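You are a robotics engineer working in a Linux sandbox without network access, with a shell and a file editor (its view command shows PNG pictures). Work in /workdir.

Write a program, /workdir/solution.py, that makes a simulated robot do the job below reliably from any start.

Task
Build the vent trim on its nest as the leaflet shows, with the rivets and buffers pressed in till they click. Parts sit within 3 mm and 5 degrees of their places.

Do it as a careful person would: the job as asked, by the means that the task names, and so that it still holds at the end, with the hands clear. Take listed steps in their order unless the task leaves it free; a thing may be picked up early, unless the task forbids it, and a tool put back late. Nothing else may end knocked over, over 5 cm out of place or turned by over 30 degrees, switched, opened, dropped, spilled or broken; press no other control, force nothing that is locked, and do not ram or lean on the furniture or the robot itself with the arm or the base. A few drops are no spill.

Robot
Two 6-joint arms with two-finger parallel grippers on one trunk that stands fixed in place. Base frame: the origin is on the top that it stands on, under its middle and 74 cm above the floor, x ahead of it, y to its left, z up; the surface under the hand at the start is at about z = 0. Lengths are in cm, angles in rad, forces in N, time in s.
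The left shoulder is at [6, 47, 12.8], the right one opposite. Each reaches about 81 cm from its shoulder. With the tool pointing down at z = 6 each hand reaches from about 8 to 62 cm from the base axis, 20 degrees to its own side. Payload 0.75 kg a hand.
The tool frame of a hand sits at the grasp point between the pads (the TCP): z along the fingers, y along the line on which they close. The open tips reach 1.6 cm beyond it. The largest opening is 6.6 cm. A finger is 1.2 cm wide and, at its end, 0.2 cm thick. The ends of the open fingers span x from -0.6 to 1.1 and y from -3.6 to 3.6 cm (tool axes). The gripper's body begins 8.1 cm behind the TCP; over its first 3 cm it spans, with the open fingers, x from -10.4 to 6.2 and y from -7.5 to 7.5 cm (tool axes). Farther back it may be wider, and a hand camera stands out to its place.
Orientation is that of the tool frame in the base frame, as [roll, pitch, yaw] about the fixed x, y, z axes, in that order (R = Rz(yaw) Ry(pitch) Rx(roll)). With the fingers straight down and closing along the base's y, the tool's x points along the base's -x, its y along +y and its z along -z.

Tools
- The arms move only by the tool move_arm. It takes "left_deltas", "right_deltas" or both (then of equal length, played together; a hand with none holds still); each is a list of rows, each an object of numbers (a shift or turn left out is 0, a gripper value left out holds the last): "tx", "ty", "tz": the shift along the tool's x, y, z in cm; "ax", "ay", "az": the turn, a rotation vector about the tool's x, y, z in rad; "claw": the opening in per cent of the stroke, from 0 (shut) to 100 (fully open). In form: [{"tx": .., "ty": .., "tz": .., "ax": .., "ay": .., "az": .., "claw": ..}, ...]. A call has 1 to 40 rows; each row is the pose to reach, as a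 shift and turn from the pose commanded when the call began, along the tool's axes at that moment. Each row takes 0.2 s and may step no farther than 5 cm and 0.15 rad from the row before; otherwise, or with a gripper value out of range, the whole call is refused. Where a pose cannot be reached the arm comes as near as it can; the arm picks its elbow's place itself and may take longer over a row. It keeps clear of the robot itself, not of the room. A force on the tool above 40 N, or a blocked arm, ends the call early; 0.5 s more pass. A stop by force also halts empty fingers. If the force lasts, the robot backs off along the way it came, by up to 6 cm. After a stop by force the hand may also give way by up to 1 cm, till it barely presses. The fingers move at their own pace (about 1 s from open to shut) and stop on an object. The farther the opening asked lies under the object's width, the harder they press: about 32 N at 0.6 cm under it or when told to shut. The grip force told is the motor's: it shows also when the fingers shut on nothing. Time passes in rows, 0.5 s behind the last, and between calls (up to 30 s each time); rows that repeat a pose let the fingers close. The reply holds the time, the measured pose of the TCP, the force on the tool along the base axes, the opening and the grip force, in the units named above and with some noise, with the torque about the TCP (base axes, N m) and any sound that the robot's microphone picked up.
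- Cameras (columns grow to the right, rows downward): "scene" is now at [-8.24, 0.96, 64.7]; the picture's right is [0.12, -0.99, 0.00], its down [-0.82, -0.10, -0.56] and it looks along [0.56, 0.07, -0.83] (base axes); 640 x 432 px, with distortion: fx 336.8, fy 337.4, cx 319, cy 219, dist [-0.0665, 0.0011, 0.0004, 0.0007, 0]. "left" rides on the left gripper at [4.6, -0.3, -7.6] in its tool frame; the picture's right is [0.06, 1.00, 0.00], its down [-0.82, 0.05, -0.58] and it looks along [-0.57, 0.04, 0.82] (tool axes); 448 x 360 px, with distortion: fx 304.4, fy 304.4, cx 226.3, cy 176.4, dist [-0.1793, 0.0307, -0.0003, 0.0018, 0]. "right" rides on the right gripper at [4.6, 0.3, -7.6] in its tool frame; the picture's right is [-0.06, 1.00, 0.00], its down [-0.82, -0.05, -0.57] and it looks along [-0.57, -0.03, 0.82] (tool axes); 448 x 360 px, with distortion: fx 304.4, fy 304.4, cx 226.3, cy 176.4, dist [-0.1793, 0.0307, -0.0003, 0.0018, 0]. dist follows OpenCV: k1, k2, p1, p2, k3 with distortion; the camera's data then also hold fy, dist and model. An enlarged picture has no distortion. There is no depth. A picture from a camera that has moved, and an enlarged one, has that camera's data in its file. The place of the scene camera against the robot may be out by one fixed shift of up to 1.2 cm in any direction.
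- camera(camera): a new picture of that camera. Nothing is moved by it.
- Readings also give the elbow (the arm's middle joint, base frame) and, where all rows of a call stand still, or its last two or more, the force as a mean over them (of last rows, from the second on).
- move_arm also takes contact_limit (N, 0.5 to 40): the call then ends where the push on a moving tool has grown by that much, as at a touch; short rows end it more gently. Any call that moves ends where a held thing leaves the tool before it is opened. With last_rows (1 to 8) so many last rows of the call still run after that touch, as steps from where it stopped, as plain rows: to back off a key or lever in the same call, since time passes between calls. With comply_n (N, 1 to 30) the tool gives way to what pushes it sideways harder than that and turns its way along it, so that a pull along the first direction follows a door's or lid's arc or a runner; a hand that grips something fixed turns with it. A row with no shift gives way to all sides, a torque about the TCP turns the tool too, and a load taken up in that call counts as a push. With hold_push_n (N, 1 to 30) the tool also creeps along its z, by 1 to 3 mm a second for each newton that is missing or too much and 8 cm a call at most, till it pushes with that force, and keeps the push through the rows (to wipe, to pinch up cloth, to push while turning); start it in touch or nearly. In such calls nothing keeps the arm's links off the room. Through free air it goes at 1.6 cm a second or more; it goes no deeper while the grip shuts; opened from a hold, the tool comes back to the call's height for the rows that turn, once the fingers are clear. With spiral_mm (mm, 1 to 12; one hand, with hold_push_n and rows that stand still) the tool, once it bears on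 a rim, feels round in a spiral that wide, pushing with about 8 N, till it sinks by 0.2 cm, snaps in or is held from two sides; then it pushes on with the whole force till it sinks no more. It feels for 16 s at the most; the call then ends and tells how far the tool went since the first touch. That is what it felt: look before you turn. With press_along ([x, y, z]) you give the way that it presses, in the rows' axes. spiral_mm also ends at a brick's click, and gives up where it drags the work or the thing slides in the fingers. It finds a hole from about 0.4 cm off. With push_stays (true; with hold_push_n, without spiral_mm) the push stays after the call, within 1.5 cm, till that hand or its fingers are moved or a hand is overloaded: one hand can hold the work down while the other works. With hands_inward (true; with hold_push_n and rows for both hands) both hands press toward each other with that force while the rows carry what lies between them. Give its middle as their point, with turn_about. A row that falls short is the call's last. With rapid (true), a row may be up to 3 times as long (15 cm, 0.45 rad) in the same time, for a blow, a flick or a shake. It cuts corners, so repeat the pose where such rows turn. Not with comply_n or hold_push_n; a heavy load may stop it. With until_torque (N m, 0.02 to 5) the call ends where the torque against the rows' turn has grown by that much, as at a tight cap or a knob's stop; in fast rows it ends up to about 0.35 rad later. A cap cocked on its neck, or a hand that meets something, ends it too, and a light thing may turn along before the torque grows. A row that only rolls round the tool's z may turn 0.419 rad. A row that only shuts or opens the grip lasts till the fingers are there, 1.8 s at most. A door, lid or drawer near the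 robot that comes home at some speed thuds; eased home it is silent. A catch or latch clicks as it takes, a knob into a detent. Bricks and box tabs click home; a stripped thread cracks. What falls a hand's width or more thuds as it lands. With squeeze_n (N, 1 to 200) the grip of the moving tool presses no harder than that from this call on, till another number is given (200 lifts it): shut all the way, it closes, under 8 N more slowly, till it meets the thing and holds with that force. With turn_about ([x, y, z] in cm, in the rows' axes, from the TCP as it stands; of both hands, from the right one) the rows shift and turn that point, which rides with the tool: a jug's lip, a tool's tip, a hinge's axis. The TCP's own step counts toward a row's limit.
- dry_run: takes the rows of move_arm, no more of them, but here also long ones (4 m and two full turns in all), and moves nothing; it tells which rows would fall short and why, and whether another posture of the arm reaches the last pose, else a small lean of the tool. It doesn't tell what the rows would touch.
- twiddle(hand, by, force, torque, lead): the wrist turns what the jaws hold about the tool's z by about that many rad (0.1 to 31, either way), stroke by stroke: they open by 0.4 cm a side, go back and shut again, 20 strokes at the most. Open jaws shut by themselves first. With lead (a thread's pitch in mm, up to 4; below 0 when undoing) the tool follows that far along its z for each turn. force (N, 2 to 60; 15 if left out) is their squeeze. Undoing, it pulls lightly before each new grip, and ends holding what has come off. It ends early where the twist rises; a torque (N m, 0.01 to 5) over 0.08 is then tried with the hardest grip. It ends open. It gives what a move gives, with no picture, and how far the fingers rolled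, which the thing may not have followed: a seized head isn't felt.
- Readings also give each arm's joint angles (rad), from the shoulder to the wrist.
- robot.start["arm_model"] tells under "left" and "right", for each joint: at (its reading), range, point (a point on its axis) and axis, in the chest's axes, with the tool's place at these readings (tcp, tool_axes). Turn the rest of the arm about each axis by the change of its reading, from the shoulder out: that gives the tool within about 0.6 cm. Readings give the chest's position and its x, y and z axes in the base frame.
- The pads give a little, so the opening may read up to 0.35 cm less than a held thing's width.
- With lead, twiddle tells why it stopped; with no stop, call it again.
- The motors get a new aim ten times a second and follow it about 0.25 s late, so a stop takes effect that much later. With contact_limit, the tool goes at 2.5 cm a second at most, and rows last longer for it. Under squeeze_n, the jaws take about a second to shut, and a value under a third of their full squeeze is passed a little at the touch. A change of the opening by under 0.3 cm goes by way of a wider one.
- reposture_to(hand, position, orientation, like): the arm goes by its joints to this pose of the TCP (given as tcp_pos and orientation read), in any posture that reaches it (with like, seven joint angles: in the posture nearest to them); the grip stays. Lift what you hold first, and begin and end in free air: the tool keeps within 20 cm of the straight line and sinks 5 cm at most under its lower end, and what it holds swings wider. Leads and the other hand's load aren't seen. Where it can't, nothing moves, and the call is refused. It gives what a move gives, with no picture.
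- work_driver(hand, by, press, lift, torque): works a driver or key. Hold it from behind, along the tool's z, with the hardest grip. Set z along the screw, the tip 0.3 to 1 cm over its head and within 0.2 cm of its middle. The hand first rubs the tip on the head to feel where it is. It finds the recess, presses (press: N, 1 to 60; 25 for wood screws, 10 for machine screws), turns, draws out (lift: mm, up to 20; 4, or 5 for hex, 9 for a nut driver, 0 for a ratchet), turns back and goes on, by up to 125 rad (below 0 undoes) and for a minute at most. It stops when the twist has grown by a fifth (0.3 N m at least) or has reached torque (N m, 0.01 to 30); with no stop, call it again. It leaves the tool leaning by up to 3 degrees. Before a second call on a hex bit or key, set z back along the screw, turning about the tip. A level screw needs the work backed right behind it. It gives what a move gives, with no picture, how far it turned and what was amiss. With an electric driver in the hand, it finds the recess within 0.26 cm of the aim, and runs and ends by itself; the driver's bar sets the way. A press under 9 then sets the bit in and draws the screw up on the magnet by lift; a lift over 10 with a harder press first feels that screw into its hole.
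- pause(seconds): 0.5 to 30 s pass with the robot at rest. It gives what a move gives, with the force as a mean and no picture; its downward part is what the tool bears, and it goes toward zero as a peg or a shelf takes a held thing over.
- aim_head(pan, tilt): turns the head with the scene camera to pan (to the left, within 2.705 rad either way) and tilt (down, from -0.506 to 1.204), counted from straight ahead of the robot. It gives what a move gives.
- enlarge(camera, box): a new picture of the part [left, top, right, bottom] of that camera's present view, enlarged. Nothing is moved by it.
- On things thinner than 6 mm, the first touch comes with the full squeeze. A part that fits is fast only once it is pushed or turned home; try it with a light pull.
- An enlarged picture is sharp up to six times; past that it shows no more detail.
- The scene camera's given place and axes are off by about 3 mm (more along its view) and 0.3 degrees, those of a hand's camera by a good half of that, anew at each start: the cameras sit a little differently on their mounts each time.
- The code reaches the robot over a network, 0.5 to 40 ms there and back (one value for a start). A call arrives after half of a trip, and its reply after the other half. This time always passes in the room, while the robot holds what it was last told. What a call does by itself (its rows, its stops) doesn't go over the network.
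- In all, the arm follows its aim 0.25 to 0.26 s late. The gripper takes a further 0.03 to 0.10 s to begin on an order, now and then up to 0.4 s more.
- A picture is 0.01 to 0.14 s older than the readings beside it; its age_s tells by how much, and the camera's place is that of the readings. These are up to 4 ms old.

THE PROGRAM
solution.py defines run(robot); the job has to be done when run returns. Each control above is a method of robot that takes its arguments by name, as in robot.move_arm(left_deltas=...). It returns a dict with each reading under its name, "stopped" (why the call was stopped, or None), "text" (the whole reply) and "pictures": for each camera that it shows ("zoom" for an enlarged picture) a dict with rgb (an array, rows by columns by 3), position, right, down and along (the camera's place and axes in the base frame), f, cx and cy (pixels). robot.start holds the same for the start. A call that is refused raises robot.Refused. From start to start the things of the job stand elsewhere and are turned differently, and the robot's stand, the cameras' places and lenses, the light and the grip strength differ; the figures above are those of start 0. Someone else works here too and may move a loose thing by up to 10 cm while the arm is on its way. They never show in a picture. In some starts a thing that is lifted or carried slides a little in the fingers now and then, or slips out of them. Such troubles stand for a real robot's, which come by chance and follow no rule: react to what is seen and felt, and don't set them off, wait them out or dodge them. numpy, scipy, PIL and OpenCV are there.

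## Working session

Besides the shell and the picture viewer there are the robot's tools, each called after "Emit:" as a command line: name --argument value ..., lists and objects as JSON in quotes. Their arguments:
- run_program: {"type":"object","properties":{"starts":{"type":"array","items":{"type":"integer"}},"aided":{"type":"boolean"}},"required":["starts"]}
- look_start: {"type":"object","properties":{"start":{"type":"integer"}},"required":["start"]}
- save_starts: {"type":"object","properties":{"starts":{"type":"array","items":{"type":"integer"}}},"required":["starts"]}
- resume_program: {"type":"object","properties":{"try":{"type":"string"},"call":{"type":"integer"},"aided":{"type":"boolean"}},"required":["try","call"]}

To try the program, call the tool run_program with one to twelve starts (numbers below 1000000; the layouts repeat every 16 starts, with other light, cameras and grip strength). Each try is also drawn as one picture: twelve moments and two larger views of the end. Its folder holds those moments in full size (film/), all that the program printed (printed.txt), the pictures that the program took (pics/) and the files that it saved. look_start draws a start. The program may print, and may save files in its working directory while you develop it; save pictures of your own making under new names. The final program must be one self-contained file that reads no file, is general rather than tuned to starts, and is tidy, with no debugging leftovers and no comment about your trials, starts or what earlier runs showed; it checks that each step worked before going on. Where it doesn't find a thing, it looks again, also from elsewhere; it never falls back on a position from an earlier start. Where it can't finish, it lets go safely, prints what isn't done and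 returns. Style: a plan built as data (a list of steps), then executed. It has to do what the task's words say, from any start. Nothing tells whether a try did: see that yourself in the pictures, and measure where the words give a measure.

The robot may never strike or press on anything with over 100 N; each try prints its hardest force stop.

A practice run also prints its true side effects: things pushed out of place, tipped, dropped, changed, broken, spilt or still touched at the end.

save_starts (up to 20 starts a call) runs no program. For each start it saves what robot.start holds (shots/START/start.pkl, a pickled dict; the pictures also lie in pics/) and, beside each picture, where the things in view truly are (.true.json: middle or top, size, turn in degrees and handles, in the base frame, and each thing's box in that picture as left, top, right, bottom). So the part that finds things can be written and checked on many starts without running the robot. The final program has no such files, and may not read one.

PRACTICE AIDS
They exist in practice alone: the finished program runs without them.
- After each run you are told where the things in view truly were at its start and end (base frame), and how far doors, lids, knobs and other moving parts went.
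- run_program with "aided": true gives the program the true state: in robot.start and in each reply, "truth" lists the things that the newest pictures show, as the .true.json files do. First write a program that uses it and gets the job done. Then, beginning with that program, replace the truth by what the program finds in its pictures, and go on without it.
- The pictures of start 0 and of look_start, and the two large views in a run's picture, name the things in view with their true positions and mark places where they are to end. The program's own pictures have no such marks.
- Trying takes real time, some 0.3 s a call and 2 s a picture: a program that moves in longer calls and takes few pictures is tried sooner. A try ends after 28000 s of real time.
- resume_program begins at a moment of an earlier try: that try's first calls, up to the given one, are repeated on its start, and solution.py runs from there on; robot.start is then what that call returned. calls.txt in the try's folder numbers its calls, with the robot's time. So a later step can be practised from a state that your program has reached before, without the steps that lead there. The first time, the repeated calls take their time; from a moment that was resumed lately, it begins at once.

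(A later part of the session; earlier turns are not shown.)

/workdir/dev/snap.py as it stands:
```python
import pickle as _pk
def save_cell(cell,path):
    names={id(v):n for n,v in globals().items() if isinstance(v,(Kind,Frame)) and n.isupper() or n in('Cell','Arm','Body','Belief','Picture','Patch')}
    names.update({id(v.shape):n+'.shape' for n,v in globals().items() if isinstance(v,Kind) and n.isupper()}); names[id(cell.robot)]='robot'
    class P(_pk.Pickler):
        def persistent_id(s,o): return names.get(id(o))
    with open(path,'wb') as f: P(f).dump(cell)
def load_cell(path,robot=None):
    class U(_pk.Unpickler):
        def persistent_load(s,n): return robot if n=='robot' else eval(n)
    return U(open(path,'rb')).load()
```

```bash
cd /workdir; awk -F'[[ ]' '$2>=334 && $2<=400' runs/033_start198/out.txt | grep -v "see . nest\|sync\|MISS\|   see" | cut -c1-175 | head -80; cat dev/src/c_parts.py
```

```text
[334 616/1093]   grip r (np.float64(2.88),) w 2.84 F 0.0
[335 620/1095]   move r 17 to [11.25 -0.2   4.1 ] lean 0 miss [ 0.1  -0.18  0.11] 4.6 mrad F [ 0.2 -1.9 -0.9] w 2.84
[336 620/1096]   examined short vane 0.81 [11.89  0.17  0.76] tilt 91.3 yaw -149.5 | err [-0.94  0.69  0.04] tilt 90
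[337 622/1097]   move r 4 to [11.26 -0.21  2.4 ] lean 0 miss [0.1  0.07 0.  ] 3.0 mrad F [-0.5  3.2 -0.6] w 2.16
[338 622/1100]   examined short vane 0.76 [11.92  0.13  0.76] tilt 91.3 yaw -149.7 | err [-0.92  0.66  0.04] tilt 90
[339 624/1100]   move r 4 to [11.29 -0.24  0.6 ] lean 0 miss [-0.07 -0.07 -0.04] 4.5 mrad F [-0.8 -2.2 -0.2] w 2.16
[340 624/1103]   examined short vane 0.72 [11.92  0.14  0.76] tilt 91.3 yaw -149.6 | err [-0.92  0.66  0.04] tilt 90
[341 626/1104]   grip r (0.0,) w 1.4 F 33.1
[342 628/1105]   move r 6 to [11.18 -0.26  4.1 ] lean 0 miss [-0.05  0.15 -0.  ] 8.1 mrad F [ 0.   1.5 -0.8] w 1.36
[343 628/1106]   examined short vane 0.76 [11.71  0.3   4.35] tilt 93.0 yaw -149.7 | err [-0.92  0.73  0.11] tilt 90
[343 628/1106] == put_down
[343 628/1107] TROUBLE the short vane sits badly in the fingers
[343 628/1107] == recover
[344 630/1107]   grip r (0.0,) w 1.36 F 32.4
[345 632/1108]   move r 6 to [11.18 -0.19  7.63] lean -0 miss [-0.02  0.13 -0.04] 8.4 mrad F [0.  3.2 0.1] w 1.36
[345 632/1108] == lay_aside
[345 632/1109] == put_down
[347 639/1113]   move r 23 to [12.02 -3.79  4.12] lean -1 miss [ 0.2   0.02 -0.02] 7.5 mrad F [ 0.5  1.9 -0.1] w 1.36
[348 639/1115]   examined short vane 0.78 [11.95 -4.49  4.27] tilt 92.2 yaw 60.3 | err [-0.78  0.56  0.04] tilt 90
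[349 642/1117]   move r 8 to [12.01 -3.77  0.72] lean 0 miss [ 0.   -0.07 -0.1 ] 4.1 mrad F [-0.1  0.4  0.4] w 1.36
[349 642/1117] == release
[350 643/1117]   grip r (2.16,) w 2.16 F 0.1
[351 645/1118]   move r 6 to [12.06 -3.84  4.13] lean 0 miss [ 0.04  0.03 -0.03] 3.1 mrad F [ 0.6  1.2 -0.2] w 2.16
[354 645/1122]   examined short vane 0.77 [11.87 -4.5   0.72] tilt 88.9 yaw 60.7 | err [-0.57  0.64  0.04] tilt 90
[354 645/1122] ===== short vane in an outer pocket
[354 645/1133] == plan short vane cost 9.5 right w 1.5 lean 1 at [11.87 -4.5   0.72] tilt 88.9 yaw 60.7 VIA [12.33 -8.19  0.4 ] tilt 37.0 yaw 150.0
[354 645/1133] == pick
[356 655/1137]   move r 3 to [12.23 -3.85  4.1 ] lean 1 miss [ 0.13  0.02 -0.02] 3.5 mrad F [ 0.8 -0.1 -0.3] w 2.88
[357 655/1139]   examined short vane 0.84 [11.75 -4.51  0.72] tilt 89.0 yaw 60.7 | err [-0.69  0.63  0.04] tilt 90
[358 657/1140]   move r 4 to [12.11 -3.87  2.4 ] lean 2 miss [-0.05 -0.07  0.05] 2.0 mrad F [ 1.3  0.1 -0.4] w 2.16
[359 657/1141]   examined short vane 0.78 [11.76 -4.5   0.73] tilt 89.2 yaw 60.8 | err [-0.68  0.64  0.04] tilt 90
[360 660/1142]   move r 4 to [12.12 -3.85  0.6 ] lean 2 miss [ 0.04  0.09 -0.04] 2.5 mrad F [-0.2  0.8 -1.2] w 2.16
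[361 660/1143]   examined short vane 0.76 [11.85 -4.54  0.72] tilt 89.2 yaw 61.0 | err [-0.59  0.61  0.03] tilt 90
[362 661/1143]   grip r (0.0,) w 1.36 F 32.9
[363 663/1145]   move r 6 to [12.25 -3.77  4.07] lean 1 miss [ 0.02 -0.02 -0.09] 3.2 mrad F [ 0.   0.7 -0.1] w 1.36
[364 663/1146]   examined short vane 0.84 [11.92 -4.46  4.12] tilt 88.9 yaw 61.1 | err [-0.73  0.59  0.04] tilt 89
[364 663/1146] == put_down
[366 669/1149]   move r 19 to [11.82 -7.91  4.41] lean -0 miss [ 0.04  0.01 -0.05] 5.6 mrad F [ 0.5  0.8 -0.6] w 1.36
[367 669/1150]   examined short vane 0.78 [12.36 -8.21  3.88] tilt 37.3 yaw 149.4 | err [-0.72  0.82  0.07] tilt 37
[368 672/1152]   move r 8 to [11.83 -7.91  0.95] lean -1 miss [ 0.07 -0.09  0.  ] 7.2 mrad F [ 0.7 -1.4  2.1] w 1.36
[368 672/1152] == release
[369 673/1153]   grip r (1.86,) w 1.88 F 0.1
[370 676/1154]   move r 9 to [13.28 -8.62  2.27] lean -1 miss [-0.    0.02  0.03] 4.9 mrad F [-0.6 -0.2  0.3] w 1.88
[371 678/1155]   move r 6 to [13.28 -8.6   5.8 ] lean -2 miss [ 0.09  0.13 -0.02] 5.3 mrad F [-0.1  0.5  0.3] w 1.88
[374 678/1161]   examined short vane 0.53 [11.37 -7.82 -0.16] tilt 24.5 yaw 150.1 | err [-0.7   0.63 -0.18] tilt 90
[374 678/1161] ===== short vane in an outer pocket
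[374 678/1165] TROUBLE no hand can bring the short vane to its place
[374 678/1165] == recover
[374 678/1165] ===== short vane in an outer pocket
[374 678/1170] TROUBLE no hand can bring the short vane to its place
[374 678/1170] == recover
[374 678/1170] ===== short vane in an outer pocket
[374 678/1170] == inspect
[376 692/1175]   move r 22 to [ 20.41 -11.86  10.87] lean -17 miss [ 0.04 -0.04 -0.09] 3.3 mrad F [-1.  -1.  -0.7] w 6.6
[378 692/1207]   ADOPT short vane ['r', 's'] 0.66 [11.72 -8.11  0.84] tilt 104.4 yaw 148.9 | err [-0.69  0.56 -0.05] tilt 90
[378 692/1207]   MAKE_OUT short vane [11.37 -7.82  0.  ] 4.0 found
[378 692/1207] == inspect
[380 713/1214]   move r 6 to [24.76 -8.33 16.65] lean -17 miss [ 0.1   0.03 -0.02] 4.7 mrad F [0.8 1.1 0. ] w 6.6
[382 713/1245]   MAKE_OUT short vane [11.37 -7.82  0.  ] 9.0 NOTHING
[382 713/1245] == overview
[384 738/1252]   move r 17 to [ 27.   -45.29  24.  ] lean -14 miss [ 0.   -0.04 -0.13] 4.4 mrad F [-0.5  0.3 -1.1] w 6.6
[385 738/1253]   examined rivet holder 0.97 [ 41.3  -28.27   0.  ] tilt 0.0 yaw 90.2 | err [-0.7   0.73 -0.01] tilt 0
[386 738/1254]   examined rim 0.79 [50.4  42.58  0.01] tilt 0.0 yaw 12.4 | err [-1.    0.78 -0.06] tilt 0
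[387 738/1256]   examined closing bar 0.73 [19.43 15.68  0.  ] tilt 0.0 yaw 3.3 | err [-0.87  0.68 -0.06] tilt 0
[388 738/1257]   examined short vane 0.72 [11.72 -8.1   0.84] tilt 104.5 yaw 148.9 | err [-0.69  0.57 -0.05] tilt 90
[389 738/1258]   examined buffer 0.94 [ 21.42 -19.44   1.1 ] tilt 0.0 yaw 13.1 | err [-0.78  0.66 -0.05] tilt 0
[390 738/1259]   examined buffer 0.95 [21.42 -2.96  1.1 ] tilt 0.1 yaw 11.9 | err [-0.88  0.64 -0.05] tilt 0
[391 738/1260]   examined rivet 0.65 [ 49.81 -39.71   0.68] tilt 77.4 yaw 36.8 | err [-0.63  0.79  0.03] tilt 77
[392 738/1261]   examined rivet 0.62 [ 52.46 -32.62   0.69] tilt 77.4 yaw -171.3 | err [-0.67  0.79  0.03] tilt 77
[393 738/1262]   examined rivet 0.64 [ 48.18 -17.29   0.64] tilt 76.7 yaw 124.8 | err [-0.83  0.85 -0.02] tilt 77
[394 738/1264]   examined rivet 0.65 [47.07 -1.15  0.68] tilt 77.3 yaw 129.2 | err [-0.89  0.82  0.02] tilt 77
[395 738/1265]   examined rivet 0.68 [ 19.86 -25.94   0.68] tilt 77.4 yaw 146.6 | err [-0.77  0.69  0.03] tilt 77
[396 738/1266]   examined rivet 0.64 [ 26.91 -16.81   0.68] tilt 77.3 yaw -9.5 | err [-0.77  0.7   0.03] tilt 77
[396 738/1266] == scan
# ------------------------------------------------------------------ the parts

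NEST_TOP, CARRIER_TOP, POCKET_FLOOR, COVER_TOP = 1.2, 1.17, 0.47, 1.07
PROUD = 0.5                                         # how far a stud stands out when it is let go
NEST_PINS = mirrored((12.7, 2.22))
EAR_HOLES = mirrored((12.7, 1.8))
TAB_HOLES = mirrored((6.0, 6.4))
RIM_HOLES = mirrored((10.3, 4.5), (4.0, -5.1))
BAR_HOLES = [(0.0, 4.0), (0.0, -4.0)]


def nest_shape():
    pin = Turned([(NEST_TOP, 0.4), (2.68, 0.4), (2.98, 0.22)])
    return Plate([(box(-16.69, 16.69, -1.99, 0.38), 0.51), (box(-14.45, 14.45, -9.2, 9.2), NEST_TOP)],
                 pins=[(centre, pin) for centre in NEST_PINS], shiny=True)


def carrier_shape():
    pin = Turned([(CARRIER_TOP, 0.27), (1.55, 0.27), (1.8, 0.15)])
    layers = [(mirrored((11.48, 4.99), (11.48, -3.7), (5.0, -7.59)), CARRIER_TOP),
              (box(-13.98, 13.98, 0.61, 2.99), CARRIER_TOP)]
    layers += [(box(x - 1.19, x + 1.19, 4.5, 7.59), CARRIER_TOP) for x in (-6, 6)]
    layers += [(box(x - 0.76, x + 0.76, near, 4.06), POCKET_FLOOR)
               for x, near in mirrored((2, -6.66), (6, -5.66))]
    layers += [(mirrored((9.21, 2.71), (9.21, -2.4), (4.37, -5.31)), 0.0)]
    layers += holes(mirrored((10.3, 3.2), (4.0, 3.8), (4.0, -6.4))) + holes(TAB_HOLES) + holes(EAR_HOLES, 0.43)
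    return Plate(layers, pins=[(centre, pin) for centre in mirrored((8.0, 3.8), (10.3, -1.2))])


def rim_shape():
    band = np.r_[mirrored((11.06, 5.86), (11.06, -2.12), (4.87, -5.86)),
                 mirrored((-9.54, 5.86), (-9.54, -1.27), (-4.46, -4.34))]
    return Plate([(band, COVER_TOP)] + holes(RIM_HOLES, 0.3))


def bar_shape():
    return Plate([(box(-0.76, 0.76, -9.16, 9.16), COVER_TOP)] + holes(BAR_HOLES, 0.3),
                 sockets=[disc(0, y, 0.3) for y in (-8, 8)])


def vane_shape(half, rib):
    stripe = sides_of(box(-0.31, 0.31, 0.3 - rib, rib - 0.3), 1.48)
    return Blocks(rounded_block(0.7, half, 0, 0.58, 0.06), rounded_block(0.68, rib, 0.2, 1.42, 0.26),
                  lines=[(start, end, UP) for start, end in stripe])


def holder_shape():
    return Plate([(box(-9, 9, -4, 4), 1.57)] + holes(product((-6.75, -2.25, 2.25, 6.75), (-2.25, 2.25)), 0.3))


def rivet_shape():
    return Turned([(-2.1, 0.15), (-1.88, 0.28), (0, 0.28), (0, 0.7), (0.55, 0.7), (0.7, 0.55)])


def buffer_shape():
    return Turned([(-1.1, 0.15), (-0.88, 0.28), (0, 0.28), (0, 0.75), (0.9, 0.75), (1.2, 0.52)])


def leaflet_shape():
    """The leaning board on its stand, with the frames printed on it."""
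    board = turn(X, np.radians(60))
    lines = [((-20, y, 0), (20, y, 0)) for y in (9.7, 18.5, 27.2)]
    lines += [((x, low, 0), (x, high, 0))
              for x, low, high in ((-10.1, 1, 27.2), (0, 9.7, 27.2), (5, 1, 9.7), (10.1, 9.7, 27.2))]
    return Blocks([(x, y, z) for x in (-21, 21) for y, z in ((0, 0), (15.1, 26.15), (16, 0))],
                  lines=[(*apply(board, line), board[:3, Z]) for line in lines], softness=1.8)


# Cross-sections of a finger: z, its x range, and its y range counted from half the opening.
FINGER = np.array([(1.555, -0.2, 0.8, -0.01, 0.145), (-3.2, -1.97, 1.72, 0.48, 2.275),
                   (-4.7, -2.6, 2.6, 0.62, 2.7), (-6.3, -2.8, 2.7, 0.75, 2.7)])
TIP = shift(0.3, 0.0, 1.555)


@lru_cache(64)
def finger_shape(width, sections=4, grown=0.0):
    """Both fingers in the tool's frame."""
    rings = [[(x, width / 2 + y, z) for x, y in product((x0, x1), (y0, y1))]
             for z, x0, x1, y0, y1 in FINGER[:sections] + grown * np.array([1, -1, 1, -1, 1])]
    return Blocks(*[np.array(a + b) * [1, side, 1] for a, b in zip(rings, rings[1:]) for side in (-1, 1)])


@lru_cache(64)
def finger_balls(width):
    """Rows of (x, y, z, radius) that fill both fingers."""
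    balls = []
    for z in (1.48, 1.25, 0.95, 0.55, 0.0, -0.7, -1.6, -2.8, -4.2, -5.6, -7.0):
        x0, x1, y0, y1 = (np.interp(-z, -FINGER[:, 0], column) for column in FINGER.T[1:])
        radius = (y1 - y0) / 2
        balls += [(x, side * (width + y0 + y1) / 2, z, 1.15 * radius)
                  for x in np.linspace(x0 + radius, x1 - radius, 4 if z > 0.5 else 3) for side in (-1, 1)]
    return np.array(balls)


HAND_BALLS = np.array([(x, y, -9.6, 2.0) for x in (-1.9, 1.4) for y in (-6.1, -3, 0, 3, 6.1)]
                      + [(5.2, 0, -8.0, 1.7), (4.5, 0, -11.0, 2.2), (-5.5, 0, -11.0, 2.9)]
                      + [(-8.8, y, z, 2.4) for y in (-1, 1) for z in (-10.2, -12.5)]
                      + [(0, 0, z, 4.5) for z in (-13.5, -17.0, -20.0)])


def resting(shape, tilt):
    """The pose of a shape that is tipped about its y and lies on the level z = 0, about the origin."""
    points = apply(turn(Y, tilt), shape.edges[:, 0])
    return shift(-(points[:, X].min() + points[:, X].max()) / 2, 0, -points[:, Z].min()) @ turn(Y, tilt)


# Poses of the fingertips in the part's frame, and the pose in which the part is then laid on the bench.
Grip = namedtuple("Grip", "width poses laid")


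class Kind:
    """A sort of thing. It is seated with its first grip; depth is how far it then goes in."""
    round = False

    def __init__(self, name, shape, count=1, symmetry=1, holds=(), width=0.0, depth=0.0, tint=None):
        self.name, self.shape, self.count, self.depth, self.tint = name, shape, count, depth, tint
        self.symmetries = turn(Z, np.arange(symmetry) * 2 * np.pi / symmetry)
        self.rests = self.usual = self.tipped(0)    # how it can lie on the bench, and how it is mostly found
        self.unusual = []                           # how else it may lie after a fall
        poses = [shift(x, y, z + 0.5 * abs(np.sin(lean))) @ turn(Z, yaw + flip) @ turn(Y, np.pi + lean)
                 for x, y, z, yaw in holds for flip in (0, np.pi) for lean in np.radians(np.arange(-45, 36, 5))]
        self.grips = [Grip(width, np.array(poses), self.rests[0])]

    def tipped(self, *degrees):
        return [resting(self.shape, tilt) for tilt in np.radians(degrees)]


class Rod(Kind):
    """A vane or the bar. From its side or back it is laid down on an edge, so that it rolls a quarter turn."""

    def __init__(self, name, shape, count, height, width, depth, tint):
        top = shape.high[Z]
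        super().__init__(name, shape, count, 2, [(0, 0, height, np.pi / 2)], width, depth, tint)
        self.rests, self.unusual = self.tipped(0, 90, -90, 180), self.tipped(90, 180)
        self.swatch = np.linspace((0, -2, top), (0, 2, top), 20)
        for roll, across in ((90, top), (180, width)):
            rolled = shift(z=top / 2) @ turn(Y, -np.radians(roll)) @ shift(z=-top / 2)
            self.grips.append(Grip(across, rolled @ shift(z=0.2) @ self.grips[0].poses, self.tipped(roll - 53)[0]))


class Stud(Kind):
    """A rivet or buffer. It is held round its head or, just to move it, askew or by its stem, its ends or its brim."""
    round = True

    def __init__(self, name, shape, count, rests, leans, head, tint):
        low, high = shape.low[Z], shape.high[Z]
        super().__init__(name, shape, count, 24, depth=-low - PROUD, tint=tint)
        self.rests, self.usual = self.tipped(*rests), self.tipped(*rests, *leans)
        self.unusual = self.tipped(*{0, 45, 130} - {*rests, *leans})
        self.swatch = shape.cloud[shape.cloud[:, Z] > 0]
        fan = turn(Y, np.radians(np.arange(0, 360, 4))) @ shift(z=0.25)
        endwise, level = turn(Y, np.pi / 2) @ turn(Z, [-np.pi / 2, np.pi / 2]), self.tipped(90)[0]
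        skewed = [np.r_[turn(X, skew) @ fan[::2], turn(X, -skew) @ fan[::2]] for skew in (0.3, 0.6)]
        self.grips = [Grip(2 * shape.high[X], shift(z=head) @ fan, level),
                      *[Grip(2 * shape.high[X] + 0.1, shift(z=head) @ poses, self.rests[0]) for poses in skewed],
                      Grip(0.56, shift(z=-0.85) @ fan[fan[:, Z, Z] > -0.1], level),
                      Grip(high - low, shift(x=0.25, z=(low + high) / 2) @ endwise, level),
                      Grip(high, shift(x=-0.28, z=high / 2) @ endwise, level)]


NEST = Kind("nest", nest_shape())
LEAFLET = Kind("leaflet", leaflet_shape())
HOLDER = Kind("rivet holder", holder_shape())
CARRIER = Kind("carrier", carrier_shape(), holds=[(0, 3.85, 0.25, 0), (0, -6.45, 0.25, 0)], width=2.3, depth=1.8)
RIM = Kind("rim", rim_shape(), holds=[(0, -5.1, 0.25, 0)], width=1.55, depth=0.65)
BAR = Rod("closing bar", bar_shape(), 1, height=0.25, width=1.55, depth=0.65, tint="plain")
LONG_VANE = Rod("long vane", vane_shape(5.3, 3.71), 2, height=0.4, width=1.4, depth=0.7, tint="plain")
SHORT_VANE = Rod("short vane", vane_shape(4.8, 3.01), 2, height=0.4, width=1.4, depth=0.7, tint="red")
RIVET = Stud("rivet", rivet_shape(), 6, rests=(77.4, 180), leans=(45,), head=0.28, tint="plain")
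BUFFER = Stud("buffer", buffer_shape(), 2, rests=(90, 0, 180), leans=(), head=0.5, tint="yellow")
FIXTURES, FRAMES = (NEST, LEAFLET, HOLDER), (CARRIER, RIM)
RODS, STUDS = (BAR, LONG_VANE, SHORT_VANE), (BUFFER, RIVET)
```

```bash
cd /workdir/dev; cat show.py; ls ../runs/033_start198/pics | awk -F_ '$1>=239 && $1<=330' | tr '\n' ' '
```

```text
# show.py run cols scale calls...   (raw pictures; prefix o for overlays)
from lib import *
run,cols,sc=sys.argv[1],int(sys.argv[2]),float(sys.argv[3]); ims=[];L=[]
for c in sys.argv[4:]:
    if c[0]=='o':
        for f in sorted(glob.glob('/workdir/runs/%s/ov/%04d_*'%(run,int(c[1:])))): ims.append(f); L.append(c)
    else: ims.append(gam(rawpic(run,int(c)))); L.append(c)
mont(ims,cols,'/tmp/a.png',L,sc)
241_right.json 241_right.png 244_right.json 244_right.png 247_right.json 247_right.png 248_right.json 248_right.png 249_zoom.json 249_zoom.png 251_right.json 251_right.png 252_right.json 252_right.png 253_zoom.json 253_zoom.png 254_zoom.json 254_zoom.png 257_right.json 257_right.png 258_right.json 258_right.png 259_zoom.json 259_zoom.png 263_zoom.json 263_zoom.png 264_zoom.json 264_zoom.png 265_zoom.json 265_zoom.png 271_zoom.json 271_zoom.png 274_zoom.json 274_zoom.png 277_zoom.json 277_zoom.png 280_zoom.json 280_zoom.png 283_left.json 283_left.png 284_left.json 284_left.png 285_zoom.json 285_zoom.png 286_zoom.json 286_zoom.png 290_zoom.json 290_zoom.png 295_zoom.json 295_zoom.png 296_zoom.json 296_zoom.png 297_zoom.json 297_zoom.png 301_zoom.json 301_zoom.png 302_zoom.json 302_zoom.png 309_zoom.json 309_zoom.png 311_zoom.json 311_zoom.png 314_right.json 314_right.png 317_right.json 317_right.png 322_right.json 322_right.png 323_right.json 323_right.png 324_zoom.json 324_zoom.png 326_right.json 326_right.png 327_right.json 327_right.png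 328_zoom.json 328_zoom.png 330_right.json 330_right.png 
```

```bash
cd /workdir/dev; export OMP_NUM_THREADS=1 OPENBLAS_NUM_THREADS=1; python3 show.py 033_start198 3 1.0 239 241 244 314 320 325 367 372 373
```

```text
(no output)
```

View /tmp/a.png

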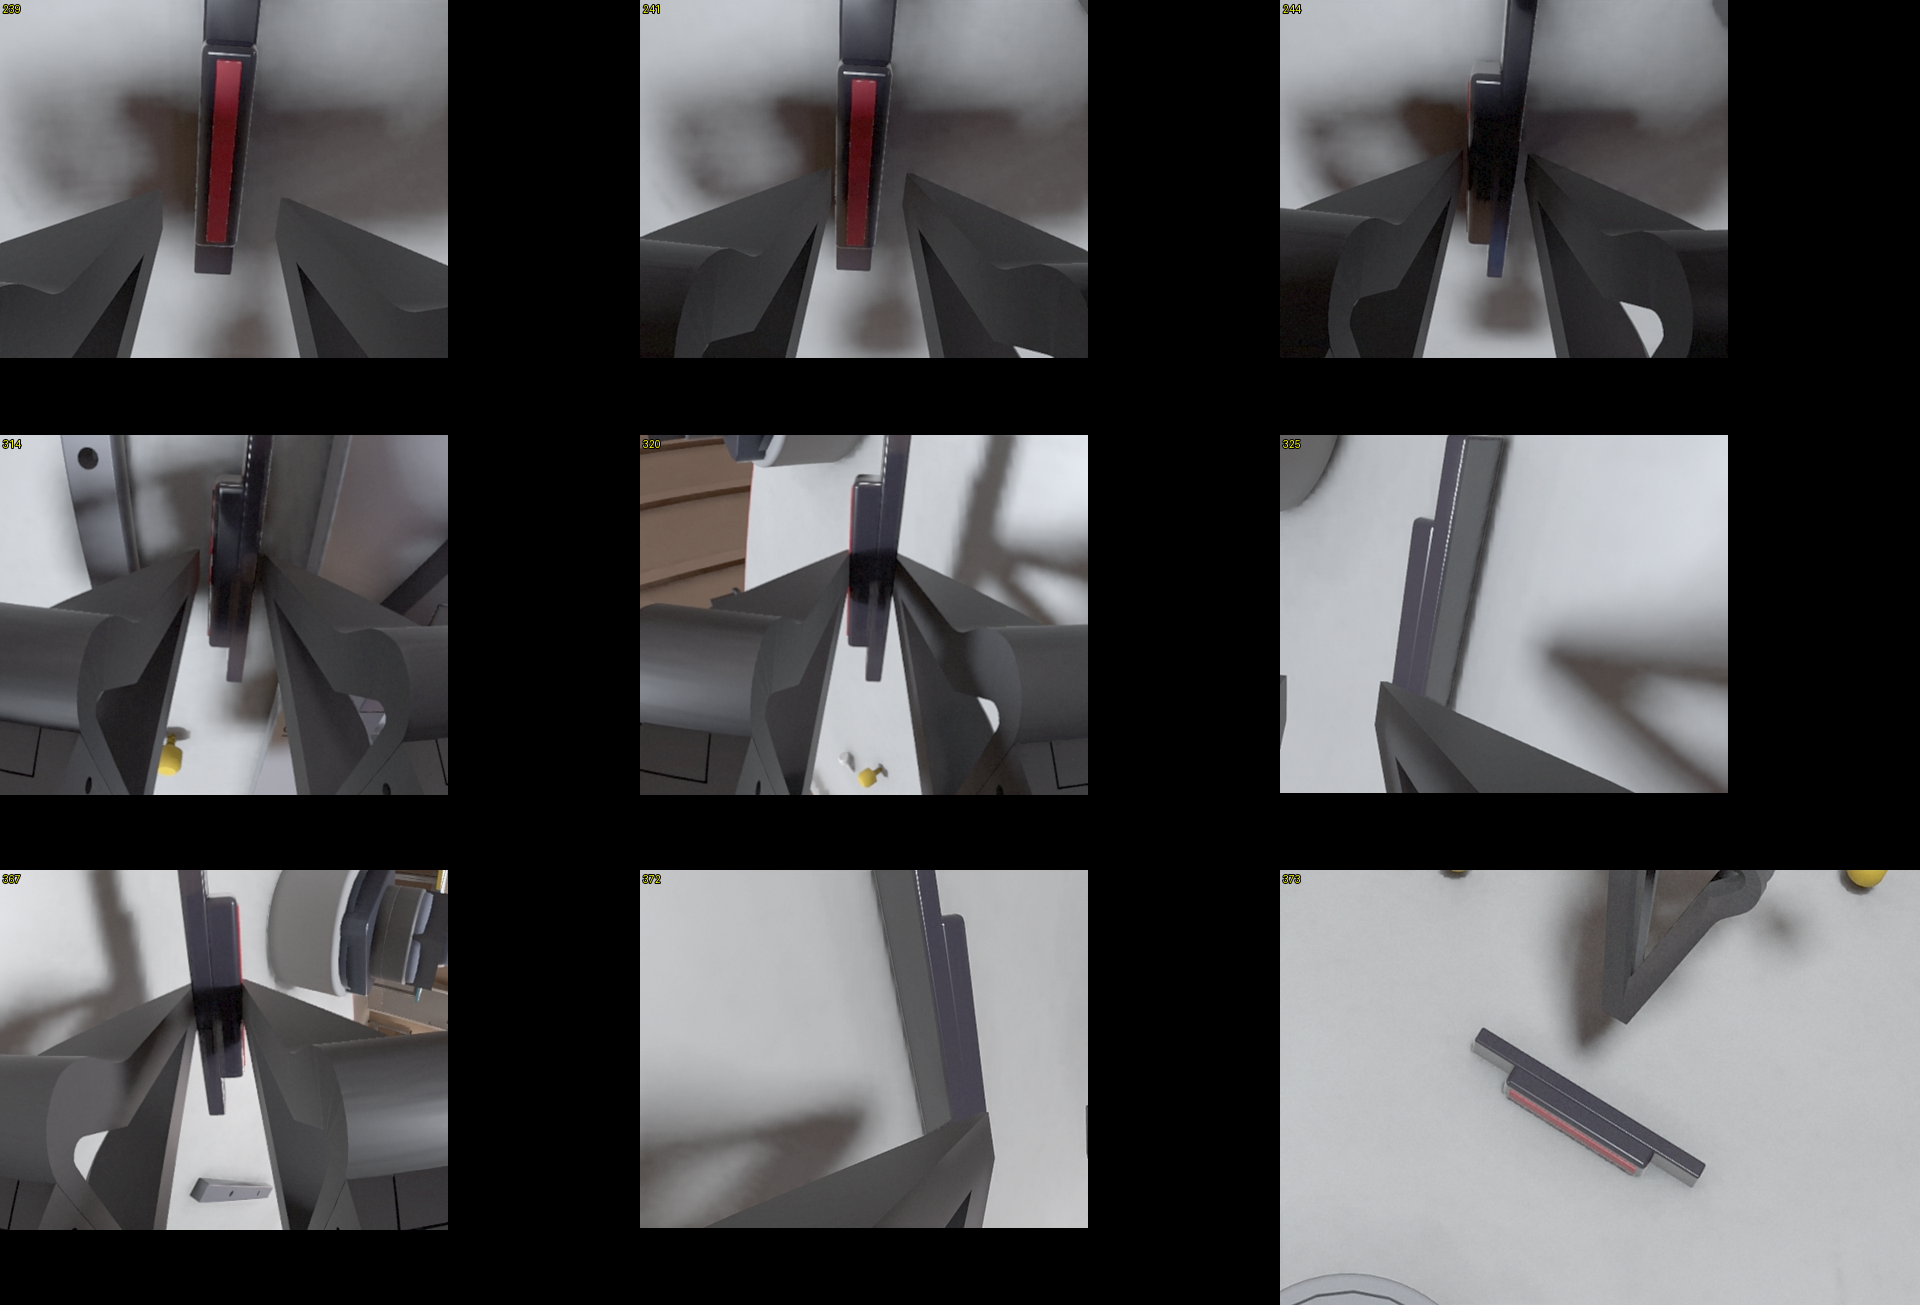

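```bash
cd /workdir/dev; ls ../runs/033_start198/snap | tr '\n' ' '; cat src/h_routes.py | head -70; cat lib.py | head -60
```

```text
126.pkl 133.pkl 171.pkl 202.pkl 233.pkl 264.pkl 301.pkl 326.pkl 354.pkl 374.pkl 468.pkl 472.pkl 543.pkl 614.pkl 685.pkl 756.pkl 827.pkl # ------------------------------------------------------------------ choosing poses and routes


def tip_pose(numbers):
    """A fingertip pose from x, y, z, yaw, sideways lean and lean (above zero with the camera up)."""
    x, y, z, yaw, sideways, lean = np.moveaxis(np.asarray(numbers, float), -1, 0)
    return shift(x, y, z) @ turn(Z, yaw) @ turn(X, sideways) @ turn(Y, np.pi + lean)


def tip_numbers(pose):
    angles = (np.arctan2(-pose[..., X, Y], pose[..., Y, Y]), np.arcsin(pose[..., Z, Y].clip(-1, 1)), lean_of(pose))
    return np.concatenate([pose[..., :3, 3], np.stack(angles, -1)], -1)


def lean_of(pose):
    return np.arctan2(pose[..., Z, X], -pose[..., Z, Z])


def gaps_at(arm, gap, tips, opening, loaded=True):
    """The least gap around the arm, its hand and its load at each fingertip pose.

    The robot also keeps the hand, as it reads it, out of a ball about the arm's foot.
    """
    joints, hand = arm.joints_at(tips), np.r_[HAND_BALLS + [0, 0, 0, 0.3], finger_balls(round(opening, 1))]
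    told = apply(tool_pose(arm.side, joints), hand[:, :3]) - SHOULDER[arm.side] + 7.2 * UP
    allowed = (length(told) - hand[:, 3] - np.where(np.arange(len(hand)) < len(HAND_BALLS), 8.2, 12.0)).min(-1)
    if arm.held and loaded:
        cloud = apply(arm.held.local_pose(), arm.held.shape.sparse_cloud)
        hand = np.r_[hand, np.c_[cloud, np.full(len(cloud), 0.3)]]
    balls = np.concatenate([arm.link_balls(joints), moved_balls(tips @ np.linalg.inv(TIP), hand)], -2)
    return np.minimum(gap(balls), allowed)


def strain(arm, tips):
    """How awkward fingertip poses are for the arm; infinite where it cannot take them."""
    margin = joint_margin(arm.joints_at(tips))
    return np.where(margin > 0.06, 0.1 / np.maximum(margin, 0.06), np.inf)


def crowding(arm, gap, tips, opening, least):
    """How close fingertip poses bring the arm to things. Less than the least gap is a last resort."""
    gaps = gaps_at(arm, gap, tips, opening, loaded=False)
    return np.select([gaps > least, gaps > -0.12], [0.05 / (abs(gaps - least) + 0.05), 5 + 10 * (least - gaps)], np.inf)


def route(arm, goal, opening):
    """Fingertip poses, one to a row, that lead clear of everything to the goal, as low as may be."""
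    gap, random = arm.cell.clearance(arm), arm.cell.random
    start, end = tip_numbers(arm.tip()), tip_numbers(goal)
    by_joints = tool_pose(arm.side, np.linspace(arm.joints, arm.joints_at(goal), 30))
    turned = np.unwrap(np.r_[start[3], tip_numbers(by_joints)[:, 3]])[-1]
    end[3] += 2 * np.pi * np.round((turned - end[3]) / (2 * np.pi))
    share = np.linspace(0, 1, 121)[:, None]
    ends = np.minimum(gaps_at(arm, gap, tip_pose([start, end]), opening) - 0.15, 1.2)
    least = np.interp(share[::3, 0], [0, 0.25, 0.75, 1], [ends[0], 1.2, 1.2, ends[1]])
    margin = min(0.03, joint_margin(arm.joints) - 0.01)
    for attempt in range(1500):
        bends = np.zeros((2, 6))
        bends[:, Z] = 1.5 * attempt
        if attempt > 5:
            bends = random.normal(size=(2, 6)) * [14, 14, 12, 1.0, 0.25, 0.6] * min(0.3 + attempt / 200, 1.6)
            bends[:, Z] = np.abs(bends[:, Z]) + 2
        numbers = start + share * (end - start) + 4 * share * (1 - share) * (bends[0] + share * (bends[1] - bends[0]))
        tips = tip_pose(numbers)
        joints = arm.joints_at(tips)
        if joint_margin(joints).min() < margin or np.abs(np.diff(joints, axis=0)).max() > 0.2:
            continue
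        if (gaps_at(arm, gap, tips[::3], opening) > least).all():
            steps = np.diff(numbers, axis=0)
            effort = np.r_[0, np.cumsum(np.max([length(steps[:, :3]) / 3.6, length(steps[:, 3:]) / 0.125,
import sys,glob,pickle,time,json
sys.path.insert(0,'/workdir/dev')
for _f in sorted(glob.glob('/workdir/dev/src/*.py')): exec(compile(open(_f).read(),_f,'exec'))
from mont import mont
np.set_printoptions(precision=3,suppress=True,linewidth=200)
def draw(pic,cons,k=1,g=.7):
    im=(255*(pic.rgb/255)**g).astype('u1'); im=cv2.resize(im,None,fx=k,fy=k,interpolation=cv2.INTER_CUBIC)
    for c,col in cons:
        for (u,v),w in zip((c.pixels+.5)*k-.5,c.weight):
            u,v=int(round(u)),int(round(v))
            im[v:v+1+(k>1),u:u+1+(k>1)]=col if w==1 else (0,200,255)
    return im
def log(run): return pickle.load(open('/workdir/runs/%s/log.pkl'%run,'rb'))
def read_pose(r,h):
    a=r[h+'_orientation']; return shift(*r[h+'_tcp_pos'])@turn(Z,a[2])@turn(Y,a[1])@turn(X,a[0])
KINDS={k.name:k for k in (NEST,LEAFLET,HOLDER,CARRIER,RIM,BAR,LONG_VANE,SHORT_VANE,RIVET,BUFFER)}
@lru_cache(64)
def picfiles(run):
    d='/workdir/runs/%s/'%run; calls=[int(l.split()[0]) for l in open(d+'calls.txt') if l.split()[-1] in('camera','enlarge')]
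    fs=sorted((f for f in glob.glob(d+'pics/*.png') if not f.split('/')[-1].startswith('000_')),key=lambda f:int(f.split('/')[-1].split('_')[0]))
    return dict(zip(calls,fs))
def rawpic(run,call): return cv2.imread(picfiles(run)[call])[...,::-1]
def fits(run): return pickle.load(open('/workdir/runs/%s/dbg.pkl'%run,'rb'))['fits']
def gam(im,g=.6): return (255*(im/255)**g).astype('u1')
class _NS: pass
def fake_hidden(f):
    cell=_NS(); cell.bodies=[]; cell.arms={}
    for n,P in f['others']:
        b=_NS(); b.shape=KINDS[n].shape; b.kind=KINDS[n]; b.pose=lambda P=P:P; cell.bodies.append(b)
    for h,(P,w) in f['arms'].items():
        a=Arm.__new__(Arm); a.side=h; a.pose=lambda P=P:P; a.width=w; a.joints=np.nan_to_num(joints_for(h,P)); cell.arms[h]=a
    v=View.__new__(View); v.cell=cell; v.arm=cell.arms.get(f['cam']); v.pose=lambda:f['C']
    return lambda p:v.hidden(apply(f['C'],p))
def observations(runs,names,sig=(.1,.1,.1,.02,.02,.02)):
    O=[]
    for r in runs:
        for f in fits(r):
            if f['kind'] in names:
                O.append(dict(pic=Picture(dict(f['data'],rgb=rawpic(r,f['call']))),pose=between(f['C'],f['W']),S=np.diag(np.square(sig)),hidden=fake_hidden(f),arg=f['kind'],f=f,run=r))
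    return O
exec(open('/workdir/dev/snap.py').read())
```

```bash
cd /workdir/dev; cat src/i_survey.py
```

```text
# ------------------------------------------------------------------ finding things

FOUND = 0.57                                        # the support asked of a thing that is seen anew
MOST_WIDE_SEARCHES = 100
LEAST_PATCH = 1.2                                   # the length of stray edges that is worth a look

Patch = namedtuple("Patch", "points weight")


def trusted(cell, bodies):
    return [body for body in bodies if cell.doubt(body.centre()) < 2]


def missing(cell, kinds):
    return [kind for kind in kinds if len(trusted(cell, cell.known(kind))) < kind.count]


def coloured(view, kind, pose):
    """Whether a part shows its tint, as far as can be seen. Studs are also about as bright as the bench."""
    points = view.visible(apply(pose, kind.swatch))
    if len(points) < 5 or not kind.round and unit(between(pose, view.pose())[:3, 3])[Z] < 0.4:
        return True
    pixels = view.pixels(points)
    around = pixels.mean(0) + np.ptp(pixels, axis=0).max() * unit(pixels - pixels.mean(0))
    own, backdrop = sample(view.picture.smooth, np.array([pixels, around]))
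    red, green, blue = np.median(own, 0)
    tint = "plain" if blue > 0.5 * red else "yellow" if green > 0.5 * red else "red"
    return tint == kind.tint and (not kind.round or np.percentile(own[:, 0], 80) > 0.7 * np.median(backdrop[:, 0]))


def plausible(cell, views, kind, pose):
    """Whether a thing can lie so: inside no other, and either at rest on the bench or touching another."""
    points = apply(pose, kind.shape.cloud)
    others = [(body.shape, apply(np.linalg.inv(body.pose()), points)) for body in cell.bodies]
    near = [(shape, local) for shape, local in others if length(local - local.clip(shape.low, shape.high)).min() < 1]
    if points[:, Z].min() < -0.6 or any(shape.inside(local).mean() > 0.15 for shape, local in near):
        return False
    at_rest = any(length(pose[Z, 2:] - rest[Z, 2:]) < 0.3 for rest in kind.rests + (len(views) > 1) * kind.unusual)
    return ((at_rest or any(cKDTree(shape.cloud).count_neighbors(cKDTree(local), 0.5) for shape, local in near))
            and (not kind.tint or any(coloured(view, kind, pose) for view in views)))


def adopt(cell, views, guesses, least=FOUND):
    """Takes the best of some guesses (kind, pose) as a new body, if the views bear it out."""
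    body, before, options = cell.spare, cell.remember(), []
    for kind, pose in guesses:
        for leeway, handicap in ((RESTING, 0.0), (ASKEW, 0.06)):
            body.set(kind, pose)
            support, seen, _ = cell.judge(views, body, leeway)
            if support - handicap / 2 > least and seen > 2 * length(kind.shape.corners).max():
                if kind is LEAFLET or plausible(cell, views, kind, body.pose()):
                    options.append(((support - handicap - 0.35) * np.sqrt(seen), kind, pose, leeway))
            cell.recall(before)
            if not 0.4 < support < WELL_SEEN or kind is LEAFLET:
                break
    if not options:
        return None
    _, kind, pose, leeway = max(options, key=lambda option: option[0])
    body.set(kind, pose)
    cell.judge(views, body, leeway)
    cell.bodies.append(body)
    cell.spare = Body(cell.belief)
    return body


def find_large(cell, kind, level=0.0):
    """Searches the whole bench for a large thing, and looks closely at the likeliest places."""
    view = cell.look("scene")
    for _, pose in sweep(view.picture, view.pose(), kind, np.eye(4), np.array([34.0, 0, level]), (38, 66), 6):
        close = cell.look("scene", apply(pose, kind.shape.corners), 2.5)
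        if adopt(cell, [close], guesses_in(close, [kind], pose[:3, 3], 2.5)):
            return


def find_leaflet(cell):
    """The leaflet stands somewhere behind the nest and faces it."""
    view, nest = cell.look("scene"), cell.known(NEST)[0].pose()
    poses = []
    for x, y, yaw in product((-5, 0, 5), (14, 18, 22), (-0.1, 0.1)):
        cell.spare.set(LEAFLET, nest @ shift(x, y) @ turn(Z, yaw))
        cell.spare.loosen([2.0, 1.5, 0.01, 0.01, 0.01, 2.5])
        poses.append(cell.spare.pose() @ from_twist(cell.fit(view, cell.spare)[0].twist))
    adopt(cell, [view], [(LEAFLET, pose) for pose in poses], SEEN)


def stray_edges(view, level):
    """Rows of (x, y, z, length) for the edges on a level that no known thing explains."""
    strength, camera = length(view.picture.edge_map), view.pose()
    rows, columns = np.nonzero((strength > 0.3) & view.bare(level))
    points = view.picture.on_level(camera, np.c_[columns, rows], level + 0.6)
    distance = length(points - camera[:3, 3])
    return np.c_[points, strength[rows, columns] * distance / view.picture.focal[0]][distance < 2.3 * camera[Z, 3]]


def clusters(marks):
    """Groups weighted points that lie close together, the strongest group first."""
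    if not len(marks):
        return []
    cells = tuple(((marks[:, :2] - marks[:, :2].min(0)) / 0.25).astype(int).T)
    grid = np.zeros(np.max(cells, 1) + 1, bool)
    grid[cells] = True
    labels = ndimage.label(ndimage.binary_dilation(grid), np.ones((3, 3)))[0][cells]
    groups = [marks[labels == label] for label in np.flatnonzero(np.bincount(labels, marks[:, 3]) > LEAST_PATCH)]
    return sorted((Patch(group[:, :3], group[:, 3].sum()) for group in groups), key=lambda patch: -patch.weight)


def guesses_in(view, kinds, centre, reach, mask=True, fallen=False):
    """The likeliest kinds and poses of a part within reach of a centre."""
    guesses = []
    for kind in kinds:
        found = [option for rest in kind.usual + fallen * kind.unusual
                 for option in sweep(view.picture, view.pose(), kind, rest, centre, reach, 2, mask)]
        best = sorted(found, key=lambda option: -option[0])[:4 + 2 * fallen]
        guesses += [(kind, pose) for score, pose in best if score > max(0.25 - 0.1 * fallen, 0.7 * best[0][0])]
    return guesses


def landed(cell, view, kind, pose):
    """Slides a guess along the line of sight until it lies on the bench or on a known thing."""
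    points, ray = apply(pose, kind.shape.cloud), view.pose()[:3, 3] - pose[:3, 3]
    steps = np.outer(np.arange(4, -0.1, -0.2) - points[:, Z].min(), ray / ray[Z])
    sunk = sum(body.shape.inside(apply(np.linalg.inv(body.pose()), points[::3] + steps[:, None] - 0.2 * UP)).any(1)
               for body in cell.bodies if not body.kind.round)
    return kind, shift(*steps[np.r_[sunk[:-1] > 0, True].argmax()]) @ pose


def triangulated(cell, views, kind, pose):
    """Gives a guess from the first view the height and tilt at which it suits the others too."""
    body, before = cell.spare, cell.remember()
    for leeway in (FALLEN, ASKEW):
        body.set(kind, pose)
        body.loosen(leeway)
        for view in views:
            cell.fit(view, body)[1]()
        pose = body.pose()
        cell.recall(before)
    return kind, pose


def identify(cell, camera, kinds, patch, level, fallen):
    """Looks closely at a patch and adopts the parts that lie in it."""
    view = cell.look(camera, patch.points, 2.0)
    pixels = view.pixels(patch.points).clip(0, view.picture.size - 1).astype(int)
    for _ in range(6):
        bare = view.bare(level)
        left = patch.points[bare[pixels[:, 1], pixels[:, 0]], :2]
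        if len(left) * patch.weight < LEAST_PATCH * len(patch.points) / 2:
            return
        centre, extent = np.r_[(left.min(0) + left.max(0)) / 2, level], np.ptp(left, axis=0)
        fitting = [kind for kind in kinds if length(kind.shape.high - kind.shape.low) < 2 * length(extent) + 1]
        guesses = guesses_in(view, fitting, centre, extent / 2 + 0.8, bare, fallen and kinds is RODS)
        if not adopt(cell, [view], guesses, SEEN if kinds is STUDS else FOUND):
            return


def make_out(cell, views, kind, pose, centre, reach):
    """Adopts a part that some views show at a pose or, lying any way, within reach of a centre."""
    def candidates(view, fallen):
        found = guesses_in(view, [kind], centre, reach, view.usable, fallen)
        moved = [landed(cell, view, *guess) for guess in found]
        return found + [new for new, old in zip(moved, found) if abs(new[1][Z, 3] - old[1][Z, 3]) > 0.5]

    for view in views:
        view.mask_known_outlines()
    guesses = [(kind, pose)] + [guess for view in views for guess in candidates(view, False)]
    if not adopt(cell, views, guesses, 0.7):
        for order in (views, views[::-1])[:len(views)]:
            guesses += [triangulated(cell, order, *guess) for guess in [(kind, pose), *candidates(order[0], True)]]
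        adopt(cell, views, guesses)


def inspect(cell, kind, pose, reach):
    """Looks from two sides for a part near a pose, and tells anew how it lies."""
    level = NEST.shape.height(between(cell.known(NEST)[0].pose(), pose)[:3, 3])
    radius, centre = length(kind.shape.corners).max(), np.r_[pose[:2, 3], level]
    arm = face(cell, centre + 0.8 * UP, 12 + 1.3 * (reach + radius))
    for body in cell.loose(kind):
        if length(between(pose, body.pose())[:3, 3]) < 1:
            cell.bodies.remove(body)
    ring = np.c_[disc(*centre[:2], reach + radius - 1), np.full(32, level + 0.8)]
    views = [cell.look(camera, ring) for camera in (arm.side, "scene") if len(cell.outlook(camera).visible(ring))]
    make_out(cell, views, kind, pose, centre, reach)


def scan(cell, camera, kinds, level=0.0, fallen=False):
    """Searches all that a camera sees for missing parts. Studs and fallen parts then get a second view."""
    tiles, old = 3 if camera == "scene" else 2, list(cell.bodies)
    views = [cell.enlarge(camera, (np.array(tile) + 0.5) / tiles * cell.lenses[camera].size, 1.04 / tiles)
             for tile in product(range(tiles), repeat=2)]
    for patch in clusters(np.concatenate([stray_edges(view, level) for view in views]))[:30]:
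        if missing(cell, kinds):
            cell.patches.append(patch)
            identify(cell, camera, kinds, patch, level, fallen)
    for body in sorted(cell.bodies, key=lambda body: heading(body.centre() - SHOULDER["right"])):
        if (fallen or body.kind.round) and body in cell.bodies and body not in old:
            with suppress(Trouble):
                inspect(cell, body.kind, body.pose(), 2.0)
            if all(length(other.centre() - body.centre()) > 3 for other in cell.known(body.kind)):
                cell.failures += [body.centre()] * 2


def overview(cell, kind):
    """Searches with the scene camera, once the arms are out of its way and what is gone is forgotten."""
    cell.patches = []
    park_both(cell)
    for body in [body for kind in (HOLDER, *FRAMES, *RODS, *STUDS) for body in cell.loose(kind)]:
        if (cell.track(body, ["scene"], RESTING) or 1) < 0.4:
            cell.bodies.remove(body)
    for level in (0.0, NEST_TOP):
        if missing(cell, [kind]):
            for large in missing(cell, (HOLDER, *FRAMES)):
                find_large(cell, large, level)
            for kinds in (RODS, STUDS):
                if missing(cell, kinds):
                    scan(cell, "scene", kinds, level, fallen=True)


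def comb(cell, kind, point):
    """Searches around a point with a hand's camera."""
    if kind in FRAMES:
        return inspect(cell, kind, shift(*point), 9.0)
    scan(cell, face(cell, point, 28).side, STUDS if kind.round else RODS, fallen=True)


def suspects(cell, kind):
    """Poses at the clearest patches that are about the size of a kind of part and still unexplained."""
    size, known = length(kind.shape.high - kind.shape.low), np.array([body.centre() for body in cell.bodies])
    places = [patch.points.mean(0) for patch in sorted(cell.patches, key=lambda patch: -patch.weight)
              if 0.5 * size < length(np.ptp(patch.points, axis=0)) < size + 3]
    return [shift(*place) for place in places if length(known - place).min() > 2][:5]


def searches(cell, kind, leads):
    """Ever wider searches for a kind of part, beginning at some poses where one may be."""
    for reach, pose in product((4.0, 9.0), leads):
        yield partial(inspect, cell, kind, pose, reach)
    yield partial(overview, cell, kind)
    nest = cell.known(NEST)[0].pose()
    origin = (leads + [nest])[0][:3, 3]
    bench = sorted(np.array(list(product(range(10, 71, 15), range(-60, 61, 20), [0.5]))),
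                   key=lambda point: length(point - origin))
    work = sorted(nest @ shift(*mirrored((10, 4), (10, -4), (3.5, 4), (3.5, -4)).T, 2.5),
                  key=lambda pose: length(pose[:3, 3] - origin))
    for search in ([partial(inspect, cell, kind, pose, 4.5) for pose in suspects(cell, kind) + work]
                   + [partial(comb, cell, kind, point) for point in bench]):
        if not cell.loose(kind) and cell.wide_searches < MOST_WIDE_SEARCHES:
            cell.wide_searches += 1
            yield search


def seek(cell, kind):
    """The loose parts of a kind, which are searched for if one was just lost or none can be trusted."""
    wanted, leads = 1, [body.pose() for body in cell.loose(kind)]
    if kind in cell.last_seen:
        wanted, leads = len(trusted(cell, cell.loose(kind))) + 1, [cell.last_seen.pop(kind)]
    for search in searches(cell, kind, leads):
        if len(trusted(cell, cell.loose(kind))) >= wanted:
            break
        with suppress(Trouble):
            search()
    if not cell.loose(kind):
        raise Trouble(f"no {kind.name} is to be found")
    return cell.loose(kind)


def calibrate_fingers(cell, view):
    """The open fingers show how the camera sits on the hand."""
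    pose, slope = cell.belief.relate(view, view.arm)
    spread = cell.belief.spread(slope) + 9 * JITTER
    fit = fit_shape(view.picture, finger_shape(STROKE, sections=2), pose, spread, None)
    if fit.support > SEEN:
        cell.belief.update(slope, spread, fit)


def study(cell, view, marks):
    """Fits the marks to a hand's picture, the clearest first; returns how well each was borne out."""
    cell.belief.fade(view.arm.flex, 0.0, FLEX)
    calibrate_fingers(cell, view)
    near = [body for body in marks if length(between(view.pose(), body.pose())[:3, 3]) < 45]
    sights = {body: len(cell.in_sight(view.camera, body)) / (3 if body.kind is NEST else 1) for body in near}
    near.sort(key=sights.get, reverse=True)
    return [cell.observe(view, body).support for body in near if sights[body] > 60]


def calibrate(cell, arm):
    """Looks at the large things from widely different postures, which shows the arm's errors."""
    marks = [body for body in cell.bodies if body.kind is not LEAFLET and not body.kind.round]
    spots = [apply(body.pose(), [x, 0, 0])[0] for body in marks if body.kind in FIXTURES + FRAMES
             for x in ((-11, 11) if body.kind is NEST else (0,))]
    tips = np.concatenate([viewpoints(arm, spot, 23) for spot in spots])
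    joints, visited = arm.joints_at(tips) * [1.5, 1, 1, 1, 1, 0.4], [arm.joints * [1.5, 1, 1, 1, 1, 0.4]]
    chosen = []
    for _ in range(7):
        chosen.append(cdist(joints, visited).min(1).argmax())
        visited.append(joints[chosen[-1]])
    pictures = []
    for tip in sorted(tips[chosen], key=lambda tip: arm.joints_at(tip)[5]):
        with suppress(Trouble):
            travel(arm, tip, STROKE)
            pictures.append(cell.look(arm.side).picture)
    joints, before, outcomes = arm.joints, cell.remember(), []
    for first in range(len(pictures)):              # a false match in the first picture would spoil the rest
        cell.recall(before)
        supports = [support for picture in pictures[first:] + pictures[:first]
                    for support in study(cell, cell.view(arm.side, picture), marks)]
        outcomes.append((np.mean(supports), cell.remember()))
        best = sorted(support for support, _ in outcomes)[-2:]
        if len(best) == 2 and best[0] > max(0.68, best[1] - 0.02):
            break
    cell.recall(max(outcomes, key=lambda outcome: outcome[0], default=(0, before))[1])
    cell.belief.fade(arm.flex, 0.0, FLEX)
    arm.joints = joints


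def survey(cell):
    find_large(cell, NEST)
    if missing(cell, [NEST]):
        raise Trouble("the nest is not to be seen")
    cell.fitted += cell.known(NEST)
    park_both(cell)
    cell.track(cell.known(NEST)[0], ["scene"])
    find_leaflet(cell)
    for kind in (HOLDER, *FRAMES):
        find_large(cell, kind)
    scan(cell, "scene", RODS)
    for arm in cell.arms.values():
        calibrate(cell, arm)
        park(arm)
    scan(cell, "scene", STUDS)
```

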